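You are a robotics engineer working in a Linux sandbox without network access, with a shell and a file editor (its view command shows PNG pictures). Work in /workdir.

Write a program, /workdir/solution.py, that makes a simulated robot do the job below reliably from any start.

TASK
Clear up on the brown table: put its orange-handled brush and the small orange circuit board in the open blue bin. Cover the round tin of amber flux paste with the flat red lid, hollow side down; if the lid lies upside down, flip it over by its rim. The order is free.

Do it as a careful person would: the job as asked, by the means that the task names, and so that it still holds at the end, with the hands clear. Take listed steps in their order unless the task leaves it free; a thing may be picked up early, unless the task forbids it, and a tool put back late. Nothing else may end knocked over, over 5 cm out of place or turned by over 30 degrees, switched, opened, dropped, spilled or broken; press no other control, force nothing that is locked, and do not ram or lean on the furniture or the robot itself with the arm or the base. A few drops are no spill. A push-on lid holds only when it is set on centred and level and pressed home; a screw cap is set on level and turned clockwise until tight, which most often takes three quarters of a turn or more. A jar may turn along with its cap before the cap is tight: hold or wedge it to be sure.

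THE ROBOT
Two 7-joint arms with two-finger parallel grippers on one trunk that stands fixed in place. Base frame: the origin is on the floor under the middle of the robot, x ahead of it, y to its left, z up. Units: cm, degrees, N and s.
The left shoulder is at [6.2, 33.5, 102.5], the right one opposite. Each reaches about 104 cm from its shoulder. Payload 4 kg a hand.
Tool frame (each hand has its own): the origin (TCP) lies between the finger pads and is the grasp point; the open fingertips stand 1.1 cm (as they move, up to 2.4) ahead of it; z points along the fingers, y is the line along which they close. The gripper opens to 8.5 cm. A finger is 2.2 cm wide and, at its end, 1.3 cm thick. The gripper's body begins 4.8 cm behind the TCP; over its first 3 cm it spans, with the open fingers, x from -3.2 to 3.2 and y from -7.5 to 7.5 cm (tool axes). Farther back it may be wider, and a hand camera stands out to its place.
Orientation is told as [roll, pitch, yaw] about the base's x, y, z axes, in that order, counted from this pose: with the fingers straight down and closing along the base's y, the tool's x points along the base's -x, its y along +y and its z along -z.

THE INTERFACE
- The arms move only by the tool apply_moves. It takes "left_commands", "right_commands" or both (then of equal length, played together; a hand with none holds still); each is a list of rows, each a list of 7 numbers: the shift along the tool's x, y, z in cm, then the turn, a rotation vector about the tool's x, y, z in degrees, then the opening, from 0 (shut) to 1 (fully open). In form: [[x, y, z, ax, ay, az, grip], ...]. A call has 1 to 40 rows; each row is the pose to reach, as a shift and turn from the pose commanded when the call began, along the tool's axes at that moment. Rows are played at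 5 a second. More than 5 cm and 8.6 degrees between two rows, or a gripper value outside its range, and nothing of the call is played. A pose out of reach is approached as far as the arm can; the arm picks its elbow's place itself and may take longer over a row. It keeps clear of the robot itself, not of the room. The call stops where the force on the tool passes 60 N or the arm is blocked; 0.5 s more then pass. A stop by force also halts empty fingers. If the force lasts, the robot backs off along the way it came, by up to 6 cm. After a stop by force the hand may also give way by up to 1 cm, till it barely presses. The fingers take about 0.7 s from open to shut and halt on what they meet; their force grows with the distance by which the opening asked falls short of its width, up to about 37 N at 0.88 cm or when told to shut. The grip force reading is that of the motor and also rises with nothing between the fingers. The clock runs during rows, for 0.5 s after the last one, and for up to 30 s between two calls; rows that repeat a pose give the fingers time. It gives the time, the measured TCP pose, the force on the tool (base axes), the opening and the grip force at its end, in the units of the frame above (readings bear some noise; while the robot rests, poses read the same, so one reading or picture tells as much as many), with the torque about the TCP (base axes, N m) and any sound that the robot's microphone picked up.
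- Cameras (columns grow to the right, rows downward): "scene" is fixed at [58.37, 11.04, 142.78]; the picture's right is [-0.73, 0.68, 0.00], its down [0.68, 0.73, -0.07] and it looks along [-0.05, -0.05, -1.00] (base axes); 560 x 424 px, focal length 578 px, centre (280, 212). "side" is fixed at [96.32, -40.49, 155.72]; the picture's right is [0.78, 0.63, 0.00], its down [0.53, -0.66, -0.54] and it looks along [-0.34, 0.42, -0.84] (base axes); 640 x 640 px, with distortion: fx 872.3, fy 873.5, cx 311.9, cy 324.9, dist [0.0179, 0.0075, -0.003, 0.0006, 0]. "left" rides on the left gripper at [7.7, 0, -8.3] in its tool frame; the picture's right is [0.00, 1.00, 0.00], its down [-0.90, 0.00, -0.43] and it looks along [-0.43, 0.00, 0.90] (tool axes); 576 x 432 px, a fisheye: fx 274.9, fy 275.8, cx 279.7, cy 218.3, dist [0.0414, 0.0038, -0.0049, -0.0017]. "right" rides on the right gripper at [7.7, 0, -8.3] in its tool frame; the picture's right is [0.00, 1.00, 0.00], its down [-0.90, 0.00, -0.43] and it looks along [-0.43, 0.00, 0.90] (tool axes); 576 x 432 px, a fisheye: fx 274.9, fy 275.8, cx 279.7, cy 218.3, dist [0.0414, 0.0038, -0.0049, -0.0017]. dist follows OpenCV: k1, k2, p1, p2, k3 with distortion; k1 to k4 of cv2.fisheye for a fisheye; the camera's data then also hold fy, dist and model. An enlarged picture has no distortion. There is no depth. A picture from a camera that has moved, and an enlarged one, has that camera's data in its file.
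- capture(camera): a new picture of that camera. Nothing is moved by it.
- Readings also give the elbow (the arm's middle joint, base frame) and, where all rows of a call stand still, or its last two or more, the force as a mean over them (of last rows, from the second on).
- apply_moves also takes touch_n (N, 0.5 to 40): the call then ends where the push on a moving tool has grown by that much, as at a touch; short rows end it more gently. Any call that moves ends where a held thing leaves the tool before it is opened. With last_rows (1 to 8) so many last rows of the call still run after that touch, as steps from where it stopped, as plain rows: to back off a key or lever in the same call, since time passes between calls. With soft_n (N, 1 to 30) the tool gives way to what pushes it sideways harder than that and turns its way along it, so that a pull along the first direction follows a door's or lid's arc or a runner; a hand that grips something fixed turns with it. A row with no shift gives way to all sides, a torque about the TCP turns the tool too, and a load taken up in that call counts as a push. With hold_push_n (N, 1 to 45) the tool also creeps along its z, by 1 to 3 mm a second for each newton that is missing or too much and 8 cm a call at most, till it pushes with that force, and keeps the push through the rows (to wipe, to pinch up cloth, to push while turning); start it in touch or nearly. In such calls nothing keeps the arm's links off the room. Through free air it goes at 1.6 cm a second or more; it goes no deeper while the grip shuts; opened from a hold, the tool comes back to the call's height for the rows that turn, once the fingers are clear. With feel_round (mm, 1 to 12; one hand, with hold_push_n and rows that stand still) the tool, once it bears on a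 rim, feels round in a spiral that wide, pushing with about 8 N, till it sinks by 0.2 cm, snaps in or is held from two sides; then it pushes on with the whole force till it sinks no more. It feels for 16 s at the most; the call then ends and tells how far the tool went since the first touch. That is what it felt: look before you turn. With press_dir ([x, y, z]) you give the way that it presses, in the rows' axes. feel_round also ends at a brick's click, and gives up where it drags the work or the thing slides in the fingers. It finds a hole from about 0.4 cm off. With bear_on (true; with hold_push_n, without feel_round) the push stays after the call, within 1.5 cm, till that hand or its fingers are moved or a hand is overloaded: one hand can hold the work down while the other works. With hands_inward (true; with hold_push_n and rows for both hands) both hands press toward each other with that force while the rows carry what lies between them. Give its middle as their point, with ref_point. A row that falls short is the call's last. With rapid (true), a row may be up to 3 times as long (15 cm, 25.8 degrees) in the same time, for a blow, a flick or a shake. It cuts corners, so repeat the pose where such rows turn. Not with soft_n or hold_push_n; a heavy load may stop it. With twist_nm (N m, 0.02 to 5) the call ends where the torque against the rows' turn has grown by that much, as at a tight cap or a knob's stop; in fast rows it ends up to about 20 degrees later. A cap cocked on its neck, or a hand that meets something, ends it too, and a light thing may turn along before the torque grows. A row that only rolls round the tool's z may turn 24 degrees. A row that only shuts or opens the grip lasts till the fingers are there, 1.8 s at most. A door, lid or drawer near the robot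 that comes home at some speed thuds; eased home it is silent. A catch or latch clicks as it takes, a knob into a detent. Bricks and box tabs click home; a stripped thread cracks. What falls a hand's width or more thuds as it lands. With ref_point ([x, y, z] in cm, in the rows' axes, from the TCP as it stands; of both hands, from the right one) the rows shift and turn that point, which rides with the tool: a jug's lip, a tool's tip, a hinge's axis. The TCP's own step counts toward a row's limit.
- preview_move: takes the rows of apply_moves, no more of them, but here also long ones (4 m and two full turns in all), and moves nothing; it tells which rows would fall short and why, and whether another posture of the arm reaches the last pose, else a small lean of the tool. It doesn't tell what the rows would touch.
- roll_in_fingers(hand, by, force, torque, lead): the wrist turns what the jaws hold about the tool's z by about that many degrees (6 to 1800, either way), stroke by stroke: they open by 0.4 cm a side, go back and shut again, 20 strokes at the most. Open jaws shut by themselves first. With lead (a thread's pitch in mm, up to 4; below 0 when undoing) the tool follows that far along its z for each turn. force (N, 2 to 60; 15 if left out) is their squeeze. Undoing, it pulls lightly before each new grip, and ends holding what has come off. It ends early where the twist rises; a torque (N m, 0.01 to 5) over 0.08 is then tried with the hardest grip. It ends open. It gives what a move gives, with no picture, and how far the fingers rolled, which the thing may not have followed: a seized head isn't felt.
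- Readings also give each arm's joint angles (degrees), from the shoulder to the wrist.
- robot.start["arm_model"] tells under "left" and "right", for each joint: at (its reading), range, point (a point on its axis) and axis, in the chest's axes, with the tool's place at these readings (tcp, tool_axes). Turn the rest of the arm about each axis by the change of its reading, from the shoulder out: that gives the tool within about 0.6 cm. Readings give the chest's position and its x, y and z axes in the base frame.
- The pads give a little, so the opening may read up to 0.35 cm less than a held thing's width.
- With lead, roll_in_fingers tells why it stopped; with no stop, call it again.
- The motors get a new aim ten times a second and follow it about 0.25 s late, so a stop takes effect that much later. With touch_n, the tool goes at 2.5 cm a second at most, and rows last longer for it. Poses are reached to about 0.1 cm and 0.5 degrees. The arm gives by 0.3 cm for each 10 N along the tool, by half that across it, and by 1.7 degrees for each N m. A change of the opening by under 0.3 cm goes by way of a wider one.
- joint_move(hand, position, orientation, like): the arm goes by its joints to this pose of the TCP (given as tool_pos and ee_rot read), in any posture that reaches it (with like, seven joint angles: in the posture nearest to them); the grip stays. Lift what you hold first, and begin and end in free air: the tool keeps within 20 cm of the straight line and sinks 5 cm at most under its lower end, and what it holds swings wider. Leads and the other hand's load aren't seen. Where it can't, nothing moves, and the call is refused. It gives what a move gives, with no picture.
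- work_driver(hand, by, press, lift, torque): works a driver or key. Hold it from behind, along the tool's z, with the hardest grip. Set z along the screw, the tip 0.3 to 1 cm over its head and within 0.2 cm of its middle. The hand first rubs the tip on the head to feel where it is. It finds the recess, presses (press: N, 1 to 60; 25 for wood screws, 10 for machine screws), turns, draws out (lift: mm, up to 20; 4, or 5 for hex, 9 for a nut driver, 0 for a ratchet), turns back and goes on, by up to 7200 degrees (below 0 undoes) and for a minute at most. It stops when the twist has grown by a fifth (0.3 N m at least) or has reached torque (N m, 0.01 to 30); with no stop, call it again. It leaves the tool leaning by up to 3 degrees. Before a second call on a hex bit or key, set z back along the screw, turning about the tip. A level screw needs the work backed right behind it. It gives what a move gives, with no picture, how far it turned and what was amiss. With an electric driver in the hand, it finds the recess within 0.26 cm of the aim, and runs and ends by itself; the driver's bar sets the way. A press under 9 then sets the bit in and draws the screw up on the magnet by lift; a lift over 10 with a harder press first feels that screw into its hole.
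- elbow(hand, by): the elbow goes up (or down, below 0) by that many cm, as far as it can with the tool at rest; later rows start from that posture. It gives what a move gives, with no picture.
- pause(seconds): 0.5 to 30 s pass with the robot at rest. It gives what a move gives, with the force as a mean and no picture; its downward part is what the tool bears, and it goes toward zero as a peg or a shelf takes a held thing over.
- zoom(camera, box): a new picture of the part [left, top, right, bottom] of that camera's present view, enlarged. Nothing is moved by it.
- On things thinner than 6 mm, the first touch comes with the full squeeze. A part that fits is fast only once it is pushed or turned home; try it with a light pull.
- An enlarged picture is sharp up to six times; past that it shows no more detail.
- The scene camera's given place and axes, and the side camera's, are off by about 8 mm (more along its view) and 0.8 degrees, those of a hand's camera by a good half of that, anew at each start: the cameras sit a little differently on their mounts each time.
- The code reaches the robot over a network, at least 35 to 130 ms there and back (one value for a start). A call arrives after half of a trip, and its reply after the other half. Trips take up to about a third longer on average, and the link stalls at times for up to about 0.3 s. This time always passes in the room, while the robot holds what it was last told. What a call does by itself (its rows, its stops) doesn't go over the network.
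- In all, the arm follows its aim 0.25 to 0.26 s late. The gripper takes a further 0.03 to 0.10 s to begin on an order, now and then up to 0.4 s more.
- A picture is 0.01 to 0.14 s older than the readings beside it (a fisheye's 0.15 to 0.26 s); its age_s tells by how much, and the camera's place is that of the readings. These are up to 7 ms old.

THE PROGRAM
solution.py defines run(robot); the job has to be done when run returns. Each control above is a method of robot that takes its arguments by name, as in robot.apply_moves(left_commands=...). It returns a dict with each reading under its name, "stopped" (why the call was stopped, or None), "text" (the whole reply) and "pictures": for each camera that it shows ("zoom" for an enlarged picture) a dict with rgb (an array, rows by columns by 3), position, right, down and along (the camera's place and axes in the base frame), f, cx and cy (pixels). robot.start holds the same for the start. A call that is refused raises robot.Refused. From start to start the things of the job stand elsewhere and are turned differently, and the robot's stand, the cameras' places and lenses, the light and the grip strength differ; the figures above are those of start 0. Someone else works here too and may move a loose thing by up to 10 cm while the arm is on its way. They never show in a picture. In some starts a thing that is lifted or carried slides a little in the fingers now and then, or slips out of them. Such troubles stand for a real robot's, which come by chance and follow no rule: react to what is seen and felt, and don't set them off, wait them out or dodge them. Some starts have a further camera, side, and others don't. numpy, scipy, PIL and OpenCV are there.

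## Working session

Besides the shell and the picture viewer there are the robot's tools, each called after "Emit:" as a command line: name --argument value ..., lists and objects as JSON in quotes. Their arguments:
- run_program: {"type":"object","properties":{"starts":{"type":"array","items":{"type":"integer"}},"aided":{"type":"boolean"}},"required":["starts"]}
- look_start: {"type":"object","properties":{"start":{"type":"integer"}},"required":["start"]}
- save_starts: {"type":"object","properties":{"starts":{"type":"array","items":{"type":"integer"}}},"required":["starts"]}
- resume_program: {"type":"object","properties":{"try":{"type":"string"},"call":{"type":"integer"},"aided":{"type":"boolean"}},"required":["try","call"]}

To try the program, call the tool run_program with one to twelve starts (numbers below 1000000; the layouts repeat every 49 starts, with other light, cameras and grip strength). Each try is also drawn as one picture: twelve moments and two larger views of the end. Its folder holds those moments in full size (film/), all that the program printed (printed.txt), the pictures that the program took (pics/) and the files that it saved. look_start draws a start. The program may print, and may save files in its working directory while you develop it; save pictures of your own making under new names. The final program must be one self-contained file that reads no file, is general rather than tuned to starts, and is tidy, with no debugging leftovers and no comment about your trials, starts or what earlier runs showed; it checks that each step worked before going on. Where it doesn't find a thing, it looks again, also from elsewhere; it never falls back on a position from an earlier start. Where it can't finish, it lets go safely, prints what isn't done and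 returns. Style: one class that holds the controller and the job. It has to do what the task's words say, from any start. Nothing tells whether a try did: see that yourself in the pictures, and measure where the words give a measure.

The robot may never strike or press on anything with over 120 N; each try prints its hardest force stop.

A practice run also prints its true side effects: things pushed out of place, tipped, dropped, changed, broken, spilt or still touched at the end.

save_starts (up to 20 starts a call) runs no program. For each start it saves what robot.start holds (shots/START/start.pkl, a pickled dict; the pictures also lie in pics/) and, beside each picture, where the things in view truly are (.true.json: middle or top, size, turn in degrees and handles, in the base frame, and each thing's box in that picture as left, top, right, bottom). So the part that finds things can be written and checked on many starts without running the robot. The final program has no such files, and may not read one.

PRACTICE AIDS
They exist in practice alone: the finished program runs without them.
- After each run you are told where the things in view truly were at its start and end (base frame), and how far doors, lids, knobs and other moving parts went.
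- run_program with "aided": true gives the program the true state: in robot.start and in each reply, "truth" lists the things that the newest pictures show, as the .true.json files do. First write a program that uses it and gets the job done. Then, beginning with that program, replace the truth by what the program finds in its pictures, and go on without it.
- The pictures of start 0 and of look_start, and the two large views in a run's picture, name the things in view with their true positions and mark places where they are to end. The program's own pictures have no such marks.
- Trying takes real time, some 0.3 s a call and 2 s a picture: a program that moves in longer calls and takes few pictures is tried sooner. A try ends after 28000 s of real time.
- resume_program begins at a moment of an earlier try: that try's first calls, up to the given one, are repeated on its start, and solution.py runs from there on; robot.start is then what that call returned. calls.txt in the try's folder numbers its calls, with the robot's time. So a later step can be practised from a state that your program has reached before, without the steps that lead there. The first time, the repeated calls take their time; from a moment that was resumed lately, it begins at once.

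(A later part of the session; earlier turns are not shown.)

```bash
cd /workdir && ls && wc -l src/*.py && cat mk3.sh && cat ed.py && cat lg.sh
```

```text
dev
dj.py
ed.py
final.py
lg.sh
mk.sh
mk2.sh
mk3.sh
mont.py
pics
pr.sh
runs
sheet.py
shots
solution.py
src
src_018
start0
t1.py
t10.py
t11.py
t12.py
t13.py
t14.py
t2.py
t3.py
t4.py
t5.py
t6.py
t7.py
t8.py
t9.py
tab.py
tab2.py
v1.png
v2.png
v3.png
v4.png
vt.py
vw.py
   37 src/a_head.py
  110 src/a_things.py
  185 src/b_geom.py
   45 src/c_vision.py
  302 src/d_fit.py
   84 src/e_plan.py
  316 src/m_motion.py
  449 src/n_job.py
 1528 total
cd /workdir; cat src/a_head.py src/b_geom.py src/a_things.py src/c_vision.py src/d_fit.py src/e_plan.py src/m_motion.py src/n_job.py > final.py
if [ "$1" = dev ]; then cat final.py dev/hook.py > solution.py; fi
if [ "$1" = final ]; then cp final.py solution.py; fi
def sub(f,a,b,n=1):
    f='src/'+f+'.py'; s=open(f).read(); assert a in s,(f,a); open(f,'w').write(s.replace(a,b,n))
def block(f,a,b,new):
    f='src/'+f+'.py'; s=open(f).read(); i=s.index(a); j=s.index(b,i+1) if b else len(s); open(f,'w').write(s[:i]+new+s[j:])
# lg.sh run [pattern] : compact log
grep -E "${2:-.}" runs/$1/log.txt | sed -e 's/ stowed.*clutter/ cl/' -e 's/ t[0-9]* / /' -e 's/ 3[78]\.[0-9] y/ y/g' -e 's/ t0\]/]/g' | cut -c1-${3:-190}
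```

```bash
cd /workdir && cat src/n_job.py
```

```text
    # ------------------------------------------------------------ planning

    def obstacles(self, *without):
        """Boxes (pose, half size) round what stands on the table or lies in the bin."""
        boxes = [(self.bin @ pose(middle), half) for middle, half in BIN_BOXES]
        flat = {**{name: self.bin @ place for name, place in self.stowed.items()}, **self.things}
        boxes += flat_boxes({name: place for name, place in flat.items() if name not in without})
        return boxes if self.lid is None or "lid" in without else [*boxes, lid_box(self.lid)]

    def doubt(self, count):
        """Random costs that grow with the troubles so far, so that a plan that failed isn't simply made again."""
        return self.chance.random(count) * min(self.troubles, 4)

    def clutter_cost(self, parts):
        """A cost for each set of balls that comes near the small things on the table."""
        if not len(self.clutter):
            return np.zeros(parts.shape[:-2])
        low = parts[..., 2] - parts[..., 3] < self.table[2] + 1.2
        gaps = np.full(low.shape, 9.0)
        gaps[low] = cKDTree(self.clutter).query(parts[low][:, :3])[0] - parts[low][:, 3]
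        return np.clip(1 - gaps.min(-1) / 0.8, 0, 1)

    def overhang(self, name, grasps):
        """For a lid that rests on the bin: how far beyond its support the finger of each grasp would land."""
        if name != "lid" or self.lid[2, 3] < self.table[2] + 5 or self.lid[2, 2] < 0:
            return np.zeros(len(grasps))
        gaps = gap_to_boxes(as_balls(carry(self.lid, LID_UNDERSIDE))[:, None], self.obstacles("lid"))
        support = cv2.convexHull(LID_UNDERSIDE[gaps < max(gaps.min(), 0) + 0.4, :2].astype(np.float32))
        return np.maximum(0, [-cv2.pointPolygonTest(support, grasp["spot"][:2], True) for grasp in grasps])

    def lift_needed(self, name, place):
        return max(3, self.table[2] + BIN_HEIGHT + CLEARANCE - lowest(placed(place, body_balls(name))))

    def hand_costs(self, hand, tools, opening, boxes, lift=BIN_HEIGHT + CLEARANCE):
        """What it costs to have the hand at each of the poses; endless where it can't reach or doesn't fit."""
        room = np.minimum(reach_room(self.arm[hand], tools), reach_room(self.arm[hand], shifted(tools, lift * Z)))
        costs = 3 * shortfall(room, 3.5, 0.2)
        costs[gap_to_boxes(placed(tools, hand_balls(opening)[::-5]), boxes) < 0] = np.inf
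        tried = np.isfinite(costs)
        parts = placed(tools[tried], hand_balls(opening))
        height = parts[..., 2] - parts[..., 3] - self.table[2]
        over_room = np.maximum(8 - off_table(self.table, parts[..., :3]) - parts[..., 3], height - 20).min(-1)
        gap = np.minimum(gap_to_boxes(parts, boxes), np.where((height.min(-1) > -0.3) & (over_room > 0), 9, -9))
        costs[tried] += 7 * shortfall(gap, 1.3, 0) ** 2 + 6 * self.clutter_cost(parts)
        return costs

    def bin_places(self, name):
        """Poses on the bin's floor for a thing, and what each costs."""
        spots = combined(np.arange(-4, 4.1), np.arange(-6, 6.1, 1.5), (0,), range(0, 360, 15), (0, -10, 10, -20, 20),
                         (0, -12, 12))
        places = many_poses(spots[:, :3], "ZYX", spots[:, 3:])
        parts = placed(places, body_balls(name))
        places[:, 2, 3] = BIN_FLOOR - lowest(parts)
        room = ((6.8, 10.3) - np.abs(parts[..., :2] + (0, 0.45)) - parts[..., 3:]).min((1, 2))
        costs = 3 * shortfall(room, 1.8, 0.5) + (spots[:, 4] / 8) ** 2 + np.abs(spots[:, 5]) / 5
        for other, place in self.stowed.items():
            costs += gap_to_boxes(parts, [(place, np.array(HALF_SIZE[other]))]) < 0
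        return self.bin @ places[np.isfinite(costs)], costs[np.isfinite(costs)]

    def hindrance(self, places):
        """A cost for each pose of the lid at which it leaves the fingers no room beside the board or the brush."""
        costs = np.zeros(len(places))
        for name in {"board", "brush"} & {*self.things}:
            upright = [grasp for grasp in self.grasps[name] if grasp["open"][2, 2] < -0.97]
            fingers = np.array([placed(self.things[name] @ grasp["open"], finger_balls(grasp["opening"]))
                                for grasp in upright[::2]])
            room = gap_to_boxes(fingers, self.obstacles(name, "lid"))
            beside = np.array([gap_to_boxes(fingers, [lid_box(place)]) for place in places])
            costs += np.minimum(8 * shortfall(np.minimum(beside, room).max(1), 1.3, 0.1) ** 2, 45) * (room.max() > 0.1)
        return costs

    def tin_places(self):
        """Poses for the lid over the tin, and what each costs."""
        if "tin" not in self.things:
            return np.zeros((0, 4, 4)), np.zeros(0)
        spots = combined(range(0, 360, 6), (0, -0.8, 0.8), (0, -0.5, 0.5))
        places = np.array([self.things["tin"] @ flat_pose(0, 0, -TAB_END, yaw) @ pose((x, y, 0)) for yaw, x, y in spots])
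        parts = placed(places, body_balls("lid"))
        feet = carry(places, combined((-8.6, 8.6), (-1.2, 1.2), (0,)))
        costs = (4 * np.hypot(spots[:, 1], spots[:, 2]) + self.hindrance(places) + 4 * self.clutter_cost(parts)
                 + 5 * shortfall(gap_to_boxes(parts, self.obstacles("tin", "lid")), 1.5, 0.15) ** 2
                 + 4 * np.clip(off_table(self.table, feet).max(1) + 1, 0, 1.5))
        return places[np.isfinite(costs)], costs[np.isfinite(costs)]

    def table_places(self, name):
        """Free poses on the table, where either hand can take the thing up again, and what each costs."""
        spots = combined(np.arange(-14, 15, 4), np.arange(-14, 15, 4), (-TAB_END * (name == "lid"),), range(0, 360, 30))
        places = many_poses(self.table + spots[:, :3], "Z", spots[:, 3:])
        parts = placed(places, body_balls(name))
        above = places @ pose(2 * Z, FINGERS_DOWN)
        room = np.minimum(*[reach_room(self.arm[hand], above) for hand in HANDS])
        costs = (8 * shortfall(gap_to_boxes(parts, self.obstacles(name)), 5, 0.8) + np.maximum(0, 4 - room) / 2
                 + 10 * self.clutter_cost(parts * [1, 1, 1, 2.5])
                 + 3 * shortfall(-off_table(self.table, parts[..., :3]).max(1), 4, 1.5))
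        return places[np.isfinite(costs)], costs[np.isfinite(costs)]

    def destinations(self, name, aside):
        """Where the thing may be put: poses, costs and which of them finish its part of the job."""
        final = self.tin_places() if name == "lid" else self.bin_places(name)
        spare = self.table_places(name)
        done = np.arange(len(final[1]) + len(spare[1])) < len(final[1])
        costs = np.concatenate([final[1] + (np.inf if aside else 0), spare[1] + 25])
        return np.concatenate([final[0], spare[0]]), costs, done

    def puts(self, hand, name, grasp, in_hand, destinations, came_from, limit=np.inf):
        """The few best ways to put down a thing that is held so: (cost, the thing's pose, whether it is final)."""
        places, costs, done = destinations
        tools = places @ np.linalg.inv(in_hand)
        costs = (costs + angle_between(tools, came_from) / 70 + shortfall(reach_room(self.arm[hand], tools), 0.3, 0.2)
                 + self.doubt(len(costs)))
        opening = grasp["opening"] if name == "lid" else grasp["width"] + RELEASE_GAP
        boxes, found = self.obstacles(name), []
        order = np.argsort(costs)[:np.isfinite(costs).sum()]
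        for batch in np.split(order, range(300, len(order), 300)):
            if not len(batch) or costs[batch[0]] > limit or (len(found) > 2 and costs[batch[0]] > found[0][0] - 1):
                break
            totals = costs[batch] + self.hand_costs(hand, tools[batch], opening, boxes)
            found += [(total, places[i], done[i]) for total, i in zip(totals, batch) if np.isfinite(total)]
            found.sort(key=lambda put: put[0])
        return found[:8]

    def picks(self, name, aside=False):
        """The best ways for each hand to take up a thing, for where it has to go: (cost, hand, grasp, put or None)."""
        place = self.lid if name == "lid" else self.things[name]
        grasps, boxes, destinations = self.grasps[name], self.obstacles(name), self.destinations(name, aside)
        tools = place @ np.array([grasp["open"] for grasp in grasps])
        openings = np.array([grasp["opening"] for grasp in grasps])
        from_misses = np.linalg.norm(backed(tools, -2)[:, None, :3, 3] - self.misses, axis=2)
        common = ([grasp["cost"] for grasp in grasps] + 4 * np.exp(-(from_misses / 1.3) ** 2).sum(1)
                  + 2 * np.minimum(self.overhang(name, grasps), 3.5))
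        best, lift = [], self.lift_needed(name, place)
        for hand in HANDS:
            costs = common + self.doubt(len(grasps)) + max(0, -SIDE[hand] * place[1, 3]) / 8
            for opening in set(openings):
                same = openings == opening
                costs[same] += np.maximum(*[self.hand_costs(hand, backed(tools[same], back), opening, boxes, lift)
                                            for back in (0, APPROACH)])
            plans = []
            for i in np.argsort(costs)[:np.isfinite(costs).sum()]:
                grasp = grasps[i]
                limit = min(plan[0] for plan in plans) - costs[i] - 1 if len(plans) > 2 else np.inf
                if limit < 0:
                    break
                if grasp["top"]:
                    puts = self.puts(hand, name, grasp, np.linalg.inv(grasp["shut"]), destinations,
                                     place @ grasp["shut"], limit)
                    plans += [(costs[i] + puts[0][0], hand, grasp, puts[0])] if puts else []
                else:
                    plans.append((costs[i] + (3 if hand == "left" else 7), hand, grasp, None))
            best += sorted(plans, key=lambda plan: plan[0])[:4]
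        return sorted(best, key=lambda plan: plan[0])

    def handovers(self):
        """Ways to pass the lid, held on its hollow side, to the other hand: (cost, its pose in the air, grasp)."""
        giver, in_hand = self.load["hand"], self.load["place"]
        taker = OTHER[giver]
        spots = combined((48, 54), (-4, 0, 4), self.table[2] + np.array([21, 25]), (-20, 0, 20),
                         SIDE[giver] * np.array([78, 90, 102]), range(0, 360, 20))
        places = many_poses(spots[:, :3], "ZXZ", spots[:, 3:])
        giving, boxes = places @ np.linalg.inv(in_hand), self.obstacles()
        costs = ((spots[:, 2] - self.table[2]) / 5 + angle_between(giving, self.aim[giver]) / 60
                 + sum(self.hand_costs(giver, backed(giving, back), 2, boxes, lift=0) for back in (0, 8))
                 + 6 * shortfall(reach_room(self.arm[taker], places @ pose(axes=FINGERS_DOWN)), 4, -8)
                 + shortfall(lowest(placed(giving, self.body(giver))) - self.table[2] - BIN_HEIGHT, 2, 1))
        kept = np.argsort(costs)[:min(150, np.isfinite(costs).sum())]
        places, costs = places[kept], costs[kept]
        holding, destinations = placed(np.linalg.inv(in_hand), hand_balls(2)), self.destinations("lid", False)
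        plans = []
        for grasp in self.grasps["lid"]:
            apart = distance_between(grasp["shut"], np.linalg.inv(in_hand))
            if grasp["top"] and len(kept) and apart < 11:
                gap = gap_to_balls(placed(grasp["open"], hand_balls(grasp["opening"])), holding)
                taking = places @ grasp["open"]
                totals = (costs + grasp["cost"] + 4 * shortfall(gap, 1.2, 0.3) + apart / 2
                          + sum(self.hand_costs(taker, backed(taking, back), grasp["opening"], boxes, lift=0)
                                for back in (0, LOOKING_DISTANCE))
                          + self.doubt(len(kept)))
                best = totals.argmin()
                puts = np.isfinite(totals[best]) and self.puts(
                    taker, "lid", grasp, np.linalg.inv(grasp["shut"]), destinations, taking[best])
                plans += [(totals[best] + puts[0][0], places[best], grasp, puts[0])] if puts else []
        return sorted(plans, key=lambda plan: plan[0])[:6]

    # ------------------------------------------------------------ taking and putting

    def pinch(self, hand, place, grasp, firm=True):
        """Feel forward till the fingertips land, and shut them on the thing. Gives its pose as it was felt.

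        A thing that isn't firm there would tip before it is felt, so the fingers go hardly past where it is seen.
        """
        landing = place @ grasp["open"]
        self.misses = np.vstack([self.misses, backed(landing, -2)[:3, 3]])
        self.must_move(hand, backed(landing, APPROACH), backed(landing, 1.1), touch_n=5)
        touched = self.feel_toward(hand, backed(landing, -0.5 if firm else -0.12))
        depth = within(landing, self.tool(hand)[:3, 3])[2]
        if depth < -0.6:
            raise RuntimeError("the fingers met something too early")
        place = shifted(place, landing[:3, 2] * (depth + grasp["press"] * touched))
        first, last = place @ grasp["open"], place @ grasp["shut"]
        way = between(first, last, max(distance_between(first, last), 0.01) / 3.5, 90)
        self.play(hand, [first, *way], np.linspace(grasp["opening"], grasp["width"] + 0.1, len(way) + 1))
        self.set_opening(hand, grasp["squeeze"])
        width = self.width(hand)
        if not self.grips(hand, grasp) or abs(width - grasp["width"]) > 0.75:
            self.play(hand, [last, first], [min(width + 0.5, FULL_OPENING)] * 2)
            raise RuntimeError(f"the fingers shut on {width:.2f} cm, not on {grasp['width']:.2f} cm")
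        self.misses = self.misses[:-1]
        return place

    def grips(self, hand, grasp):
        return self.width(hand) - grasp["squeeze"] > min(0.25, 0.4 * (grasp["width"] - grasp["squeeze"]))

    def take_load(self, name, hand, grasp, place, origin=None):
        self.load = {"name": name, "hand": hand, "grasp": grasp, "place": np.linalg.inv(self.tool(hand)) @ place,
                     "origin": origin, "troubles": self.troubles}

    def check_load(self):
        if not self.grips(self.load["hand"], self.load["grasp"]):
            self.lose_load()

    def lift_out(self, hand):
        """Lift the load clear of everything, first shifting it a little if the bin overhangs it."""
        start, boxes = self.aim[hand], self.obstacles(self.load["name"])

        def way(shift):
            first = shifted(start, self.bin[:3, :3] @ shift)
            return [first, self.raised(hand, first)]

        def rubbing(shift):
            first, last = way(shift)
            parts = placed(np.array(between(start, first, 0.5, 90) + between(first, last, 1, 90)), self.body(hand))
            return np.maximum(0, 0.5 - gap_to_boxes(parts, boxes)).sum() + 0.3 * np.linalg.norm(shift[:2])

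        first, last = way(min(combined((0, -1, 1), (0, -1, 1, -2.2, 2.2), (1.5,)), key=rubbing))
        self.must_move(hand, first, step=0.4)
        self.must_move(hand, last, step=1.2)

    def fetch(self, name, plans):
        """Take up a thing by one of the plans, after a last look at it from close by."""
        for _, hand, grasp, put in plans:
            place = self.lid if name == "lid" else self.things[name]
            landing = place @ grasp["open"]
            self.set_opening(hand, grasp["opening"])
            hover = self.raised(hand, backed(landing, APPROACH + 4))
            taking = [landing, shifted(landing, self.lift_needed(name, place) * Z)]
            putting = [] if put is None else [shifted(put[1] @ grasp["shut"], rise * Z) for rise in (15, 0)]
            self.park(OTHER[hand], [hover, *putting])
            if self.travel(hand, hover, taking + putting) or (putting and self.travel(hand, hover, taking)):
                break
        else:
            raise RuntimeError(f"no hand gets to the {name}")
        views = self.glance(hand, place[:3, 3])
        if name == "lid":
            seen = track_lid(views, place, self.bin)
            if seen is not None and distance_between(seen, place) < 0.8 and angle_between(seen, place) < 8:
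                seen = refit_lid(views * 2 + self.views, seen, self.bin, (0.8,))[0]
        else:
            seen = self.things.get(name)
        if seen is None:
            raise RuntimeError(f"the {name} is not where it was")
        if name == "board" and angle_between(seen, place) > 90:
            seen = seen @ flat_pose(0, 0, 0, 180)
        landing = seen @ grasp["open"]
        if distance_between(seen, place) > 1.5 or angle_between(seen, place) > 12 or gap_to_boxes(
                placed(landing, hand_balls(grasp["opening"])), self.obstacles(name)) < -0.3:
            raise RuntimeError(f"the {name} or something beside it has been moved")
        self.must_move(hand, shifted(backed(landing, APPROACH), 3 * Z), touch_n=5)
        seen = self.pinch(hand, seen, grasp, firm=self.overhang(name, [grasp])[0] < 0.5)
        self.take_load(name, hand, grasp, seen, origin=seen)
        if name == "lid":
            self.lid = self.covered_tin = None
        else:
            del self.things[name]
            self.table = self.table + np.clip(seen[2, 3] + grasp["press"] - self.table[2], -0.25, 0.25) * Z
        self.lift_out(hand)
        self.check_load()

    def hand_over(self):
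        """Turn the lid over: stand it on edge between the hands and take its rim from the top side."""
        giver = self.load["hand"]
        taker = OTHER[giver]
        self.park(taker)
        for _, place, grasp, put in self.handovers():
            landing, final = place @ grasp["open"], put[1] @ grasp["shut"]
            giving = place @ np.linalg.inv(self.load["place"])
            self.set_opening(taker, grasp["opening"])
            if self.travel(giver, giving, [backed(giving, 8)]) and any(
                    self.travel(taker, backed(landing, LOOKING_DISTANCE), [landing, *onward])
                    for onward in ([shifted(final, 19 * Z), final], [])):
                break
        else:
            raise RuntimeError("the hands find no place to meet")
        self.check_load()
        self.measure_load()
        place = self.tool(giver) @ self.load["place"]
        holding = placed(self.tool(giver), hand_balls(self.width(giver)))
        try:
            if gap_to_balls(placed(place @ grasp["open"], hand_balls(grasp["opening"])), holding) < 0:
                raise RuntimeError("the lid has slid in the fingers")
            self.must_move(taker, backed(place @ grasp["open"], APPROACH))
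            place = self.pinch(taker, place, grasp)
        except RuntimeError:
            self.set_opening(taker, grasp["opening"])
            self.move(taker, backed(self.aim[taker], LOOKING_DISTANCE))
            raise
        self.set_opening(giver, 2.2)
        self.take_load("lid", taker, grasp, place)
        self.must_move(giver, backed(self.aim[giver], 3), step=0.7)
        self.must_move(giver, backed(self.aim[giver], 8))
        self.park(giver)

    def deliver(self, aside):
        """Put down what is held: where it belongs if that can be done from this grasp, else on a free spot."""
        name, hand, grasp = self.load["name"], self.load["hand"], self.load["grasp"]
        if name == "lid":
            self.park(OTHER[hand])
            self.measure_load()
            if self.load["origin"] is not None:
                self.glance(hand, self.load["origin"][:3, 3])
            if not aside:
                self.search_tin(OTHER[hand])
            if not grasp["top"]:
                return self.hand_over()
        for attempt in range(4):
            planned = [self.bin, *self.things.values()]
            puts = self.puts(hand, name, grasp, self.load["place"], self.destinations(name, aside), self.aim[hand])
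            for _, place, final in puts:
                tool = place @ np.linalg.inv(self.load["place"])
                self.park(OTHER[hand], [self.raised(hand, tool)])
                if self.travel(hand, self.raised(hand, tool), [tool]):
                    break
            else:
                raise RuntimeError(f"there is no place to put the {name}")
            self.check_load()
            sure = name != "lid" or self.measure_load() or attempt > 0
            self.glance(hand, place[:3, 3])
            now = [self.bin, *self.things.values()]
            steady = len(now) == len(planned) and all(distance_between(a, b) < 0.6 for a, b in zip(now, planned))
            if sure and steady and angle_between(place @ np.linalg.inv(self.load["place"]), tool) < 6:
                self.lower(place, 1.0 if name == "lid" else 3.0)
                if name == "lid":
                    self.lid, self.covered_tin = place, (self.things["tin"] if final else None)
                elif final:
                    self.released[name] = np.linalg.inv(self.bin) @ place
                return self.let_go()
        raise RuntimeError("things keep changing their places")

    def lower(self, place, leeway):
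        """Bring the load down to its place, till it touches. It may come to rest higher by the leeway."""
        hand = self.load["hand"]
        tool = place @ np.linalg.inv(self.load["place"])
        self.must_move(hand, self.raised(hand, tool))
        if self.move(hand, shifted(tool, 2.2 * Z), step=0.5, touch_n=4):
            self.feel_toward(hand, shifted(tool, -0.5 * Z))
        self.check_load()
        if self.tool(hand)[2, 3] > tool[2, 3] + leeway:
            raise RuntimeError(f"the {self.load['name']} met something on its way down")

    def let_go(self):
        """Open the fingers so that they don't drag the load along, and rise."""
        name, hand, grasp = self.load["name"], self.load["hand"], self.load["grasp"]
        start, self.load = self.aim[hand], None
        if name == "lid":
            end, opening = start @ np.linalg.inv(grasp["shut"]) @ grasp["open"], grasp["opening"]
        else:
            end, opening = start, self.width(hand) + RELEASE_GAP
        way = between(start, shifted(end, 0.1 * Z), max(distance_between(start, end), 0.1) / 3.5, 90)
        self.play(hand, [start, *way], np.linspace(self.width(hand), opening, len(way) + 1))
        self.must_move(hand, shifted(self.aim[hand], 2.5 * Z), step=0.5)
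        self.must_move(hand, self.raised(hand, self.aim[hand]))

    def give_up_load(self):
        """Lay down a load that cannot be delivered: on a free spot, else where it came from."""
        name, hand, in_hand = self.load["name"], self.load["hand"], self.load["place"]
        self.park(OTHER[hand])
        places, costs = self.table_places(name)
        if not self.load["grasp"]["top"]:
            places = places @ pose((LID_HALF[2] + TAB_END) * Z, turn(X, 180))
        puts = self.puts(hand, name, self.load["grasp"], in_hand, (places, costs, costs < 0), self.aim[hand])
        for place in [put[1] for put in puts] + [self.load["origin"]] * (self.load["origin"] is not None):
            tool = place @ np.linalg.inv(in_hand)
            if self.travel(hand, self.raised(hand, tool), [tool]):
                self.lower(place, 4.0)
                return self.let_go()
        raise RuntimeError(f"there is no place to lay the {name} down")

    # ------------------------------------------------------------ the job

    def tin_is_covered(self):
        if self.lid is None or self.covered_tin is None or "tin" in self.things:
            return False
        x, y, z = within(self.lid, self.covered_tin[:3, 3])
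        return self.lid[2, 2] > np.cos(np.radians(7)) and abs(z - TAB_END) < 0.5 and np.hypot(x, y) < 1.5

    def undone(self):
        tasks = [f"the {name} is not seen in the bin" for name in ("board", "brush") if name not in self.stowed]
        return tasks + ([] if self.tin_is_covered() else ["the tin is not covered"])

    def next_fetch(self):
        """What to take up next: the things for the bin while the lid is in the way of neither, else the lid."""
        lid = placed(self.lid, body_balls("lid"))
        choices = []
        if np.any(np.abs(within(self.bin, lid[:, :3]))[:, :2] > (7.5, 11.7), axis=1).all():
            for name, preference in (("board", 3.5), ("brush", 0)):
                if name in self.things and gap_to_boxes(lid, [(self.things[name], np.add(HALF_SIZE[name], 2 * Z))]) > 0.1:
                    plans = self.picks(name)
                    choices += [(plans[0][0] - preference, name, plans)] if plans else []
        if choices:
            return *min(choices, key=lambda choice: choice[0])[1:], False
        aside = self.tin_is_covered()
        return "lid", self.picks("lid", aside), aside

    def recover(self):
        """After trouble: note a lost load, and bring both hands up."""
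        if self.load and not self.grips(self.load["hand"], self.load["grasp"]):
            self.forget_load()
        for hand in HANDS:
            self.aim[hand] = self.tool(hand)
            up = self.raised(hand, self.aim[hand])
            if distance_between(up, self.aim[hand]) > 1:
                self.move(hand, backed(self.aim[hand], 1.5), backed(up, 1.5), step=1.2)

    def work(self):
        aside, troubled = False, False
        for steps_left in range(MOST_STEPS, -3, -1):
            try:
                if troubled:
                    troubled = False
                    self.recover()
                if self.load and (steps_left <= 0 or self.troubles > self.load["troubles"] + 2):
                    self.give_up_load()
                elif self.load:
                    self.deliver(aside)
                else:
                    self.survey()
                    if (self.tin_is_covered() and not self.things) or steps_left <= 0:
                        for hand in HANDS:
                            self.park(hand)
                        break
                    name, plans, aside = self.next_fetch()
                    self.fetch(name, plans)
            except (RuntimeError, self.robot.Refused) as trouble:
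                print("Trying again:", trouble)
                self.troubles, troubled = self.troubles + 1, True
        print("Not done: " + "; ".join(self.undone()) if self.undone() else "The job is done.")


def run(robot):
    TableJob(robot).work()
```

```bash
cd /workdir && cat src/m_motion.py
```

```text
# ---------------------------------------------------------------- the controller and the job

class TableJob:
    """Drives the robot through the job. A step that goes wrong raises RuntimeError and is planned anew."""

    def __init__(self, robot):
        self.robot = robot
        self.reading = robot.start
        self.arm = {hand: read_arm(robot.start, hand) for hand in HANDS}
        self.aim = {hand: self.tool(hand) for hand in HANDS}
        self.opening = {hand: FULL_OPENING for hand in HANDS}
        self.mount = {hand: np.eye(4) for hand in HANDS}
        self.grasps = all_grasps()
        self.chance = np.random.default_rng(0)
        self.table = WORKPLACE
        self.calibrated = False
        self.bin = self.lid = None
        self.things = {}                    # flat things on the table, by name
        self.clutter = np.zeros((0, 3))     # points on the small things that are to stay as they are
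        self.stowed = {}                    # what was put in the bin, with its pose in the bin's frame
        self.released = {}                  # what has left a hand unseen since, with the pose expected in the bin
        self.misses = np.zeros((0, 3))      # where pinches have failed
        self.covered_tin = None             # where the tin was when the lid went over it
        self.load = None                    # what a hand holds: name, hand, grasp, and "place" in the tool frame
        self.views = []
        self.troubles = 0

    # ------------------------------------------------------------ readings and moves

    def tool(self, hand):
        return pose_from_reading(self.reading[hand + "_tool_pos"], self.reading[hand + "_ee_rot"])

    def width(self, hand):
        return self.reading[hand + "_grip_width"]

    def joints(self, hand):
        return np.array(self.reading[hand + "_joint angles"], float)

    def holds(self, hand):
        return self.load is not None and self.load["hand"] == hand

    def forget_load(self):
        if self.load["name"] != "lid":
            self.released[self.load["name"]] = None
        self.load = None

    def lose_load(self):
        name = self.load["name"]
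        self.forget_load()
        raise RuntimeError(f"the {name} has left the fingers")

    def body(self, hand):
        """Balls on the hand and on what it holds, in the tool frame."""
        parts = hand_balls(self.width(hand))
        return np.vstack([parts, placed(self.load["place"], body_balls(self.load["name"]))]) if self.holds(hand) else parts

    def rows(self, hand, tools, openings):
        relative = np.linalg.inv(self.aim[hand]) @ np.array(tools)
        twists = Rotation.from_matrix(relative[:, :3, :3]).as_rotvec(degrees=True)
        return np.column_stack([relative[:, :3, 3], twists, np.clip(np.array(openings) / FULL_OPENING, 0, 1)]).tolist()

    def play(self, hand, tools, openings=None, **options):
        """Play tool poses as rows. True if the hand arrived, False if it was stopped or fell short."""
        openings = [self.opening[hand]] * len(tools) if openings is None else list(openings)
        size = 20 if max(angle_between(self.aim[hand], tool) for tool in tools) > 100 else 40
        for i in range(0, len(tools), size):
            rows = self.rows(hand, tools[i:i + size], openings[i:i + size])
            self.reading = self.robot.apply_moves(**{hand + "_commands": rows}, **options)
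            goal, now = tools[i:i + size][-1], self.tool(hand)
            self.opening[hand] = openings[i:i + size][-1]
            if self.holds(hand) and "left the tool" in (self.reading["stopped"] or ""):
                self.aim[hand] = now
                self.lose_load()
            arrived = not self.reading["stopped"] and distance_between(goal, now) < 0.7 and angle_between(goal, now) < 2.5
            self.aim[hand] = goal if arrived else now
            if not arrived:
                return False
        return True

    def move(self, hand, *waypoints, step=3.0, **options):
        """Go through the waypoints on straight lines, more slowly with a load."""
        pace = 0.6 if self.holds(hand) else 1
        tools = [self.aim[hand]]
        for waypoint in waypoints:
            tools += between(tools[-1], waypoint, min(step, 3.5 * pace), 7.5 * pace)
        return self.play(hand, tools[1:], **options)

    def must_move(self, hand, *waypoints, **options):
        if not self.move(hand, *waypoints, **options):
            raise RuntimeError(f"the {hand} hand did not arrive ({self.reading['stopped']})")

    def feel_toward(self, hand, goal):
        """Creep toward the goal. True if something was touched on the way."""
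        return not self.move(hand, goal, step=0.1, touch_n=2)

    def set_opening(self, hand, opening):
        self.play(hand, [self.aim[hand]] * 2, [opening] * 2)

    def can_follow(self, hand, waypoints):
        """Whether the arm gets through the waypoints on straight lines from the posture that it has now."""
        tools = [self.aim[hand]]
        for waypoint in waypoints:
            tools += between(tools[-1], waypoint, 40, 60)
        rows = self.rows(hand, tools[1:], [self.opening[hand]] * (len(tools) - 1))
        try:
            reply = self.robot.preview_move(**{hand + "_commands": rows})
        except self.robot.Refused:
            return False
        return "fall short" not in reply["text"]

    def raised(self, hand, tool):
        """The pose, lifted if need be so that the hand and its load pass over all that stands on the table."""
        top = self.table[2] + BIN_HEIGHT
        if self.lid is not None:
            top = max(top, carry(self.lid, LID_SHAPE)[:, 2].max())
        return shifted(tool, Z * max(0, top + CLEARANCE - lowest(placed(tool, self.body(hand)))))

    def straight_way(self, hand, start, goal):
        """Waypoints up from the start, across and down to the goal, or None if the other hand is in the way."""
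        ends = np.array([self.raised(hand, start), self.raised(hand, goal)])
        across = between(*ends, 4, 10)
        ends = shifted(ends, Z * max(self.raised(hand, tool)[2, 3] - tool[2, 3] for tool in across))
        other = placed(self.tool(OTHER[hand]), self.body(OTHER[hand]))
        passing = placed(np.array(between(*ends, 4, 10)), self.body(hand))
        return [*ends, goal] if gap_to_balls(passing, other).min() > 2 else None

    def travel(self, hand, goal, then=()):
        """Go to the goal in a posture from which the further waypoints can be followed. False if there is none."""
        way = self.straight_way(hand, self.aim[hand], goal)
        if way and self.can_follow(hand, [*way, *then]):
            self.must_move(hand, *way)
            return True
        height = self.table[2] + (36 if self.holds(hand) else 30)
        start, end = (shifted(tool, Z * max(0, height - tool[2, 3])) for tool in (self.aim[hand], goal))
        chain = [end]
        for waypoint in (goal, *then):
            chain += between(chain[-1], waypoint, 25, 50)
        for posture in postures(self.arm[hand], chain, self.joints(hand)):
            if self.aim[hand][2, 3] < height - 1:
                self.move(hand, start)
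            try:
                self.reading = self.robot.joint_move(hand=hand, position=end[:3, 3].tolist(),
                                                     orientation=reading_angles(end), like=posture.tolist())
            except self.robot.Refused:
                continue
            self.aim[hand] = self.tool(hand)
            if self.reading["stopped"] or distance_between(end, self.aim[hand]) > 1.5:
                raise RuntimeError(f"the {hand} arm was stopped on its way ({self.reading['stopped']})")
            if self.can_follow(hand, [goal, *then]):
                self.must_move(hand, goal)
                return True
        return False

    def park(self, hand, others_goals=()):
        """Take the hand to its own side, high up, from where its camera sees the table.

        It goes farther out if the other hand is near, or will be at its goals.
        """
        other = np.array([self.tool(OTHER[hand]), *others_goals])
        other = placed(np.concatenate([other, shifted(other, 12 * Z)]), hand_balls(2)).reshape(-1, 4)
        goals = [looking_pose(WORKPLACE, WORKPLACE + np.multiply(eye, [1, SIDE[hand], 1]), 10 * SIDE[hand])
                 for eye in ((-17, 29, 46), (-15, 24, 44), (-20, 20, 44), (-14, 40, 42), (-10, 48, 38))]
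        for goal in sorted(goals, key=lambda goal: -min(gap_to_balls(placed(goal, hand_balls(2)), other), 6)):
            if distance_between(goal, self.tool(hand)) < 1 or self.travel(hand, goal):
                return
        raise RuntimeError(f"the {hand} hand cannot get out of the way")

    # ------------------------------------------------------------ looking

    def pictures(self, *wishes):
        """For each (hand, target, radius) an enlarged picture of what lies within the radius about the target."""
        self.reading = self.robot.pause(seconds=0.5)
        arms = np.vstack([arm_balls(self.tool(hand), self.width(hand), self.reading[hand + "_elbow"]) for hand in HANDS])
        views = []
        for hand, target, radius in wishes:
            lens = self.robot.start["pictures"][hand]
            x, y, z = within(self.tool(hand) @ pose(CAMERA_PLACE, CAMERA_AXES), np.asarray(target, float))
            off_axis = np.arctan2(np.hypot(x, y), z)
            middle = [lens["cx"], lens["cy"]] + lens["f"] * off_axis * unit([x + 1e-9, y])
            half = np.clip(lens["f"] * np.arctan(radius / np.linalg.norm([x, y, z])), 30, 165)
            middle = np.clip(middle, half, np.array(lens["rgb"].shape[1::-1]) - half)
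            box = np.concatenate([middle - half, middle + half]).astype(int).tolist()
            shot = self.robot.zoom(camera=hand, box=box)["pictures"]["zoom"]
            axes = Rotation.from_matrix(np.column_stack([shot["right"], shot["down"], shot["along"]])).as_matrix()
            nominal = pose(shot["position"], axes)
            views.append(with_masks({
                "rgb": np.asarray(shot["rgb"]), "f": shot["f"], "centre": np.array([shot["cx"], shot["cy"]]),
                "hand": hand, "nominal": nominal, "camera": nominal @ self.mount[hand], "robot": arms}))
        return views

    def calibrate_cameras(self):
        """Look at the workplace from several sides with both hands, to learn how their cameras sit and find the table."""
        views = []
        for eye, yaw, target in (((-14, 21, 48), 10, (0, 0, 0)), ((-16, 16, 30), 0, (-6, 2, 0)),
                                 ((3, 17, 47), 85, (0, 2, 0))):
            places = {hand: WORKPLACE + np.multiply([target, eye], [1, SIDE[hand], 1]) for hand in HANDS}
            arrived = [hand for hand in HANDS if self.travel(hand, looking_pose(*places[hand], yaw * SIDE[hand]))]
            views += self.pictures(*[(hand, places[hand][0], 32) for hand in arrived])
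        self.mount, features = calibrate(views)
        views = [with_masks(dict(view, camera=view["nominal"] @ self.mount[view["hand"]])) for view in views]
        table = find_table(views, features)
        if table is None:
            raise RuntimeError("the table is not found")
        self.table, self.calibrated = table, True
        return views

    def look_from(self, hand, target, eye):
        """A picture of the target from about that place (none if the hand cannot get there)."""
        tools = np.array([looking_pose(target, eye + back * unit(self.arm[hand]["shoulder"] - eye), yaw)
                          for back in (0, 4, 8, 13) for yaw in range(-180, 180, 30)])
        other = placed(self.tool(OTHER[hand]), self.body(OTHER[hand]))
        costs = (np.repeat([0, 1, 2, 3.5], 12) + [angle_between(tool, self.aim[hand]) / 70 for tool in tools]
                 + 2 * shortfall(reach_room(self.arm[hand], tools), 5, 1)
                 + shortfall(gap_to_balls(placed(tools, self.body(hand)), other), 14, 8))
        for i in np.argsort(costs)[:4]:
            if np.isfinite(costs[i]) and self.travel(hand, tools[i]):
                return self.pictures((hand, target, 30))
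        return []

    def note_things(self, views, whole):
        """Update the flat things on the table. Unless the views show the whole table, what they hide is kept."""
        found, views = {}, table_views(views, self.bin)
        for name in ("tin", "board", "brush"):
            if self.load and name == self.load["name"]:
                continue
            earlier = None if whole else self.things.get(name)
            place, score = find_flat(name, views, self.table, found)
            if score > GOOD_MATCH:
                if earlier is not None and distance_between(place, earlier) < 0.9:
                    place = find_flat(name, views + table_views(self.views, self.bin), self.table, found, place)[0]
                found[name] = place
            elif earlier is not None and shows_orange(name, views, earlier) > -0.8:
                found[name] = earlier
        self.things = found

    def note_released(self, views):
        """See where the things that have left a hand lie: on the table again or in the bin."""
        inside = bin_views(views, self.bin)
        for name, expected in list(self.released.items()):
            if name not in self.things:
                if expected is None or shows_orange(name, inside, self.bin @ expected) < -0.3:
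                    place, score = find_flat(name, inside, self.bin[:3, 3] + BIN_FLOOR * Z, {})
                    if score < 0.35:
                        continue
                    expected = np.linalg.inv(self.bin) @ place
                self.stowed[name] = expected
            del self.released[name]
        self.stowed = {name: place for name, place in self.stowed.items() if name not in self.things}

    def survey(self):
        """Find everything anew, with empty hands. What is missed is looked for from other places too."""
        if self.calibrated:
            for hand in sorted(HANDS, key=lambda hand: self.aim[hand][2, 3]):
                self.park(hand)
            views = self.pictures(*[(hand, self.table, 32) for hand in HANDS])
            views += self.look_over_bin()
        else:
            views = self.calibrate_cameras()
        for eye in ((-8, 14, 42), (6, -12, 42), (-16, -4, 34), None):
            self.bin = find_bin(views, self.table)
            self.lid = None if self.bin is None else find_lid(views, self.table, self.bin)
            if self.lid is not None:
                self.note_things(views, whole=True)
                self.note_released(views)
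                missing = {"board", "brush"} - {*self.things, *self.stowed}
                if not missing or eye is None or not self.tin_is_covered():
                    break
            if eye is None:
                raise RuntimeError("the bin or the lid is not found")
            hand = "left" if eye[1] > 0 else "right"
            self.park(OTHER[hand])
            views = views[-4:] + self.look_from(hand, self.table, self.table + eye + self.chance.normal(0, 2, 3))
        self.views = views
        points = find_clutter(table_views(views, self.bin), self.table, self.things)
        shaded = gap_to_boxes(as_balls(points)[:, None], self.obstacles(*self.things)) < 1.3
        self.clutter = points[~shaded]

    def look_over_bin(self):
        target = self.table if self.bin is None else self.bin[:3, 3]
        return self.look_from("left", (target + self.table) / 2, target + 44 * Z)

    def glance(self, hand, target):
        """Look from where the hands are, for anything may have been moved: at the target and at the whole table."""
        views = self.pictures((hand, target, 16), (OTHER[hand], self.table, 32))
        if self.load and self.load["name"] != "lid":
            held = carry(self.tool(hand) @ self.load["place"], body_balls(self.load["name"])[:, :3])
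            views = [dict(view, clear=view["clear"] & ~silhouette(view, held, 2.5)) for view in views]
        planes = bin_planes(views, carry(self.bin, combined((-7, 0, 7), (-10, 0, 10), (1, 6, 11))))
        seeds = [shifted(self.bin, offset) for offset in combined((0, -5, 5), (0, -5, 5), (0,))]
        if planes[:, 4].sum() > 30:
            poses, misfits = fit_outline(planes, BIN_SHAPE, seeds, upright=True)
            stayed = outline_misfit(planes, BIN_SHAPE, self.bin[None])[0]
            if misfits[0] < stayed - 0.15 and distance_between(poses[0], self.bin) > 0.6:
                self.bin = poses[0]
        self.note_things(views, whole=False)
        return views

    def measure_load(self):
        """See how the lid sits in the fingers now. False if the pictures don't tell."""
        tool = self.tool(self.load["hand"])
        guess = tool @ self.load["place"]
        lid = track_lid(self.pictures(*[(hand, guess[:3, 3], 13) for hand in HANDS]), guess, self.bin)
        if lid is not None:
            self.load["place"] = np.linalg.inv(tool) @ lid
        return lid is not None

    def search_tin(self, hand):
        """With the lid lifted, look for the tin with the free hand: it may have lain under the lid."""
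        for eye in ((-14, 14, 40), (4, 18, 42), (-24, 6, 36)):
            if "tin" in self.things:
                break
            views = self.look_from(hand, self.table, self.table + np.multiply(eye, [1, SIDE[hand], 1]))
            if views:
                self.note_things(views, whole=False)
        self.park(hand)
```

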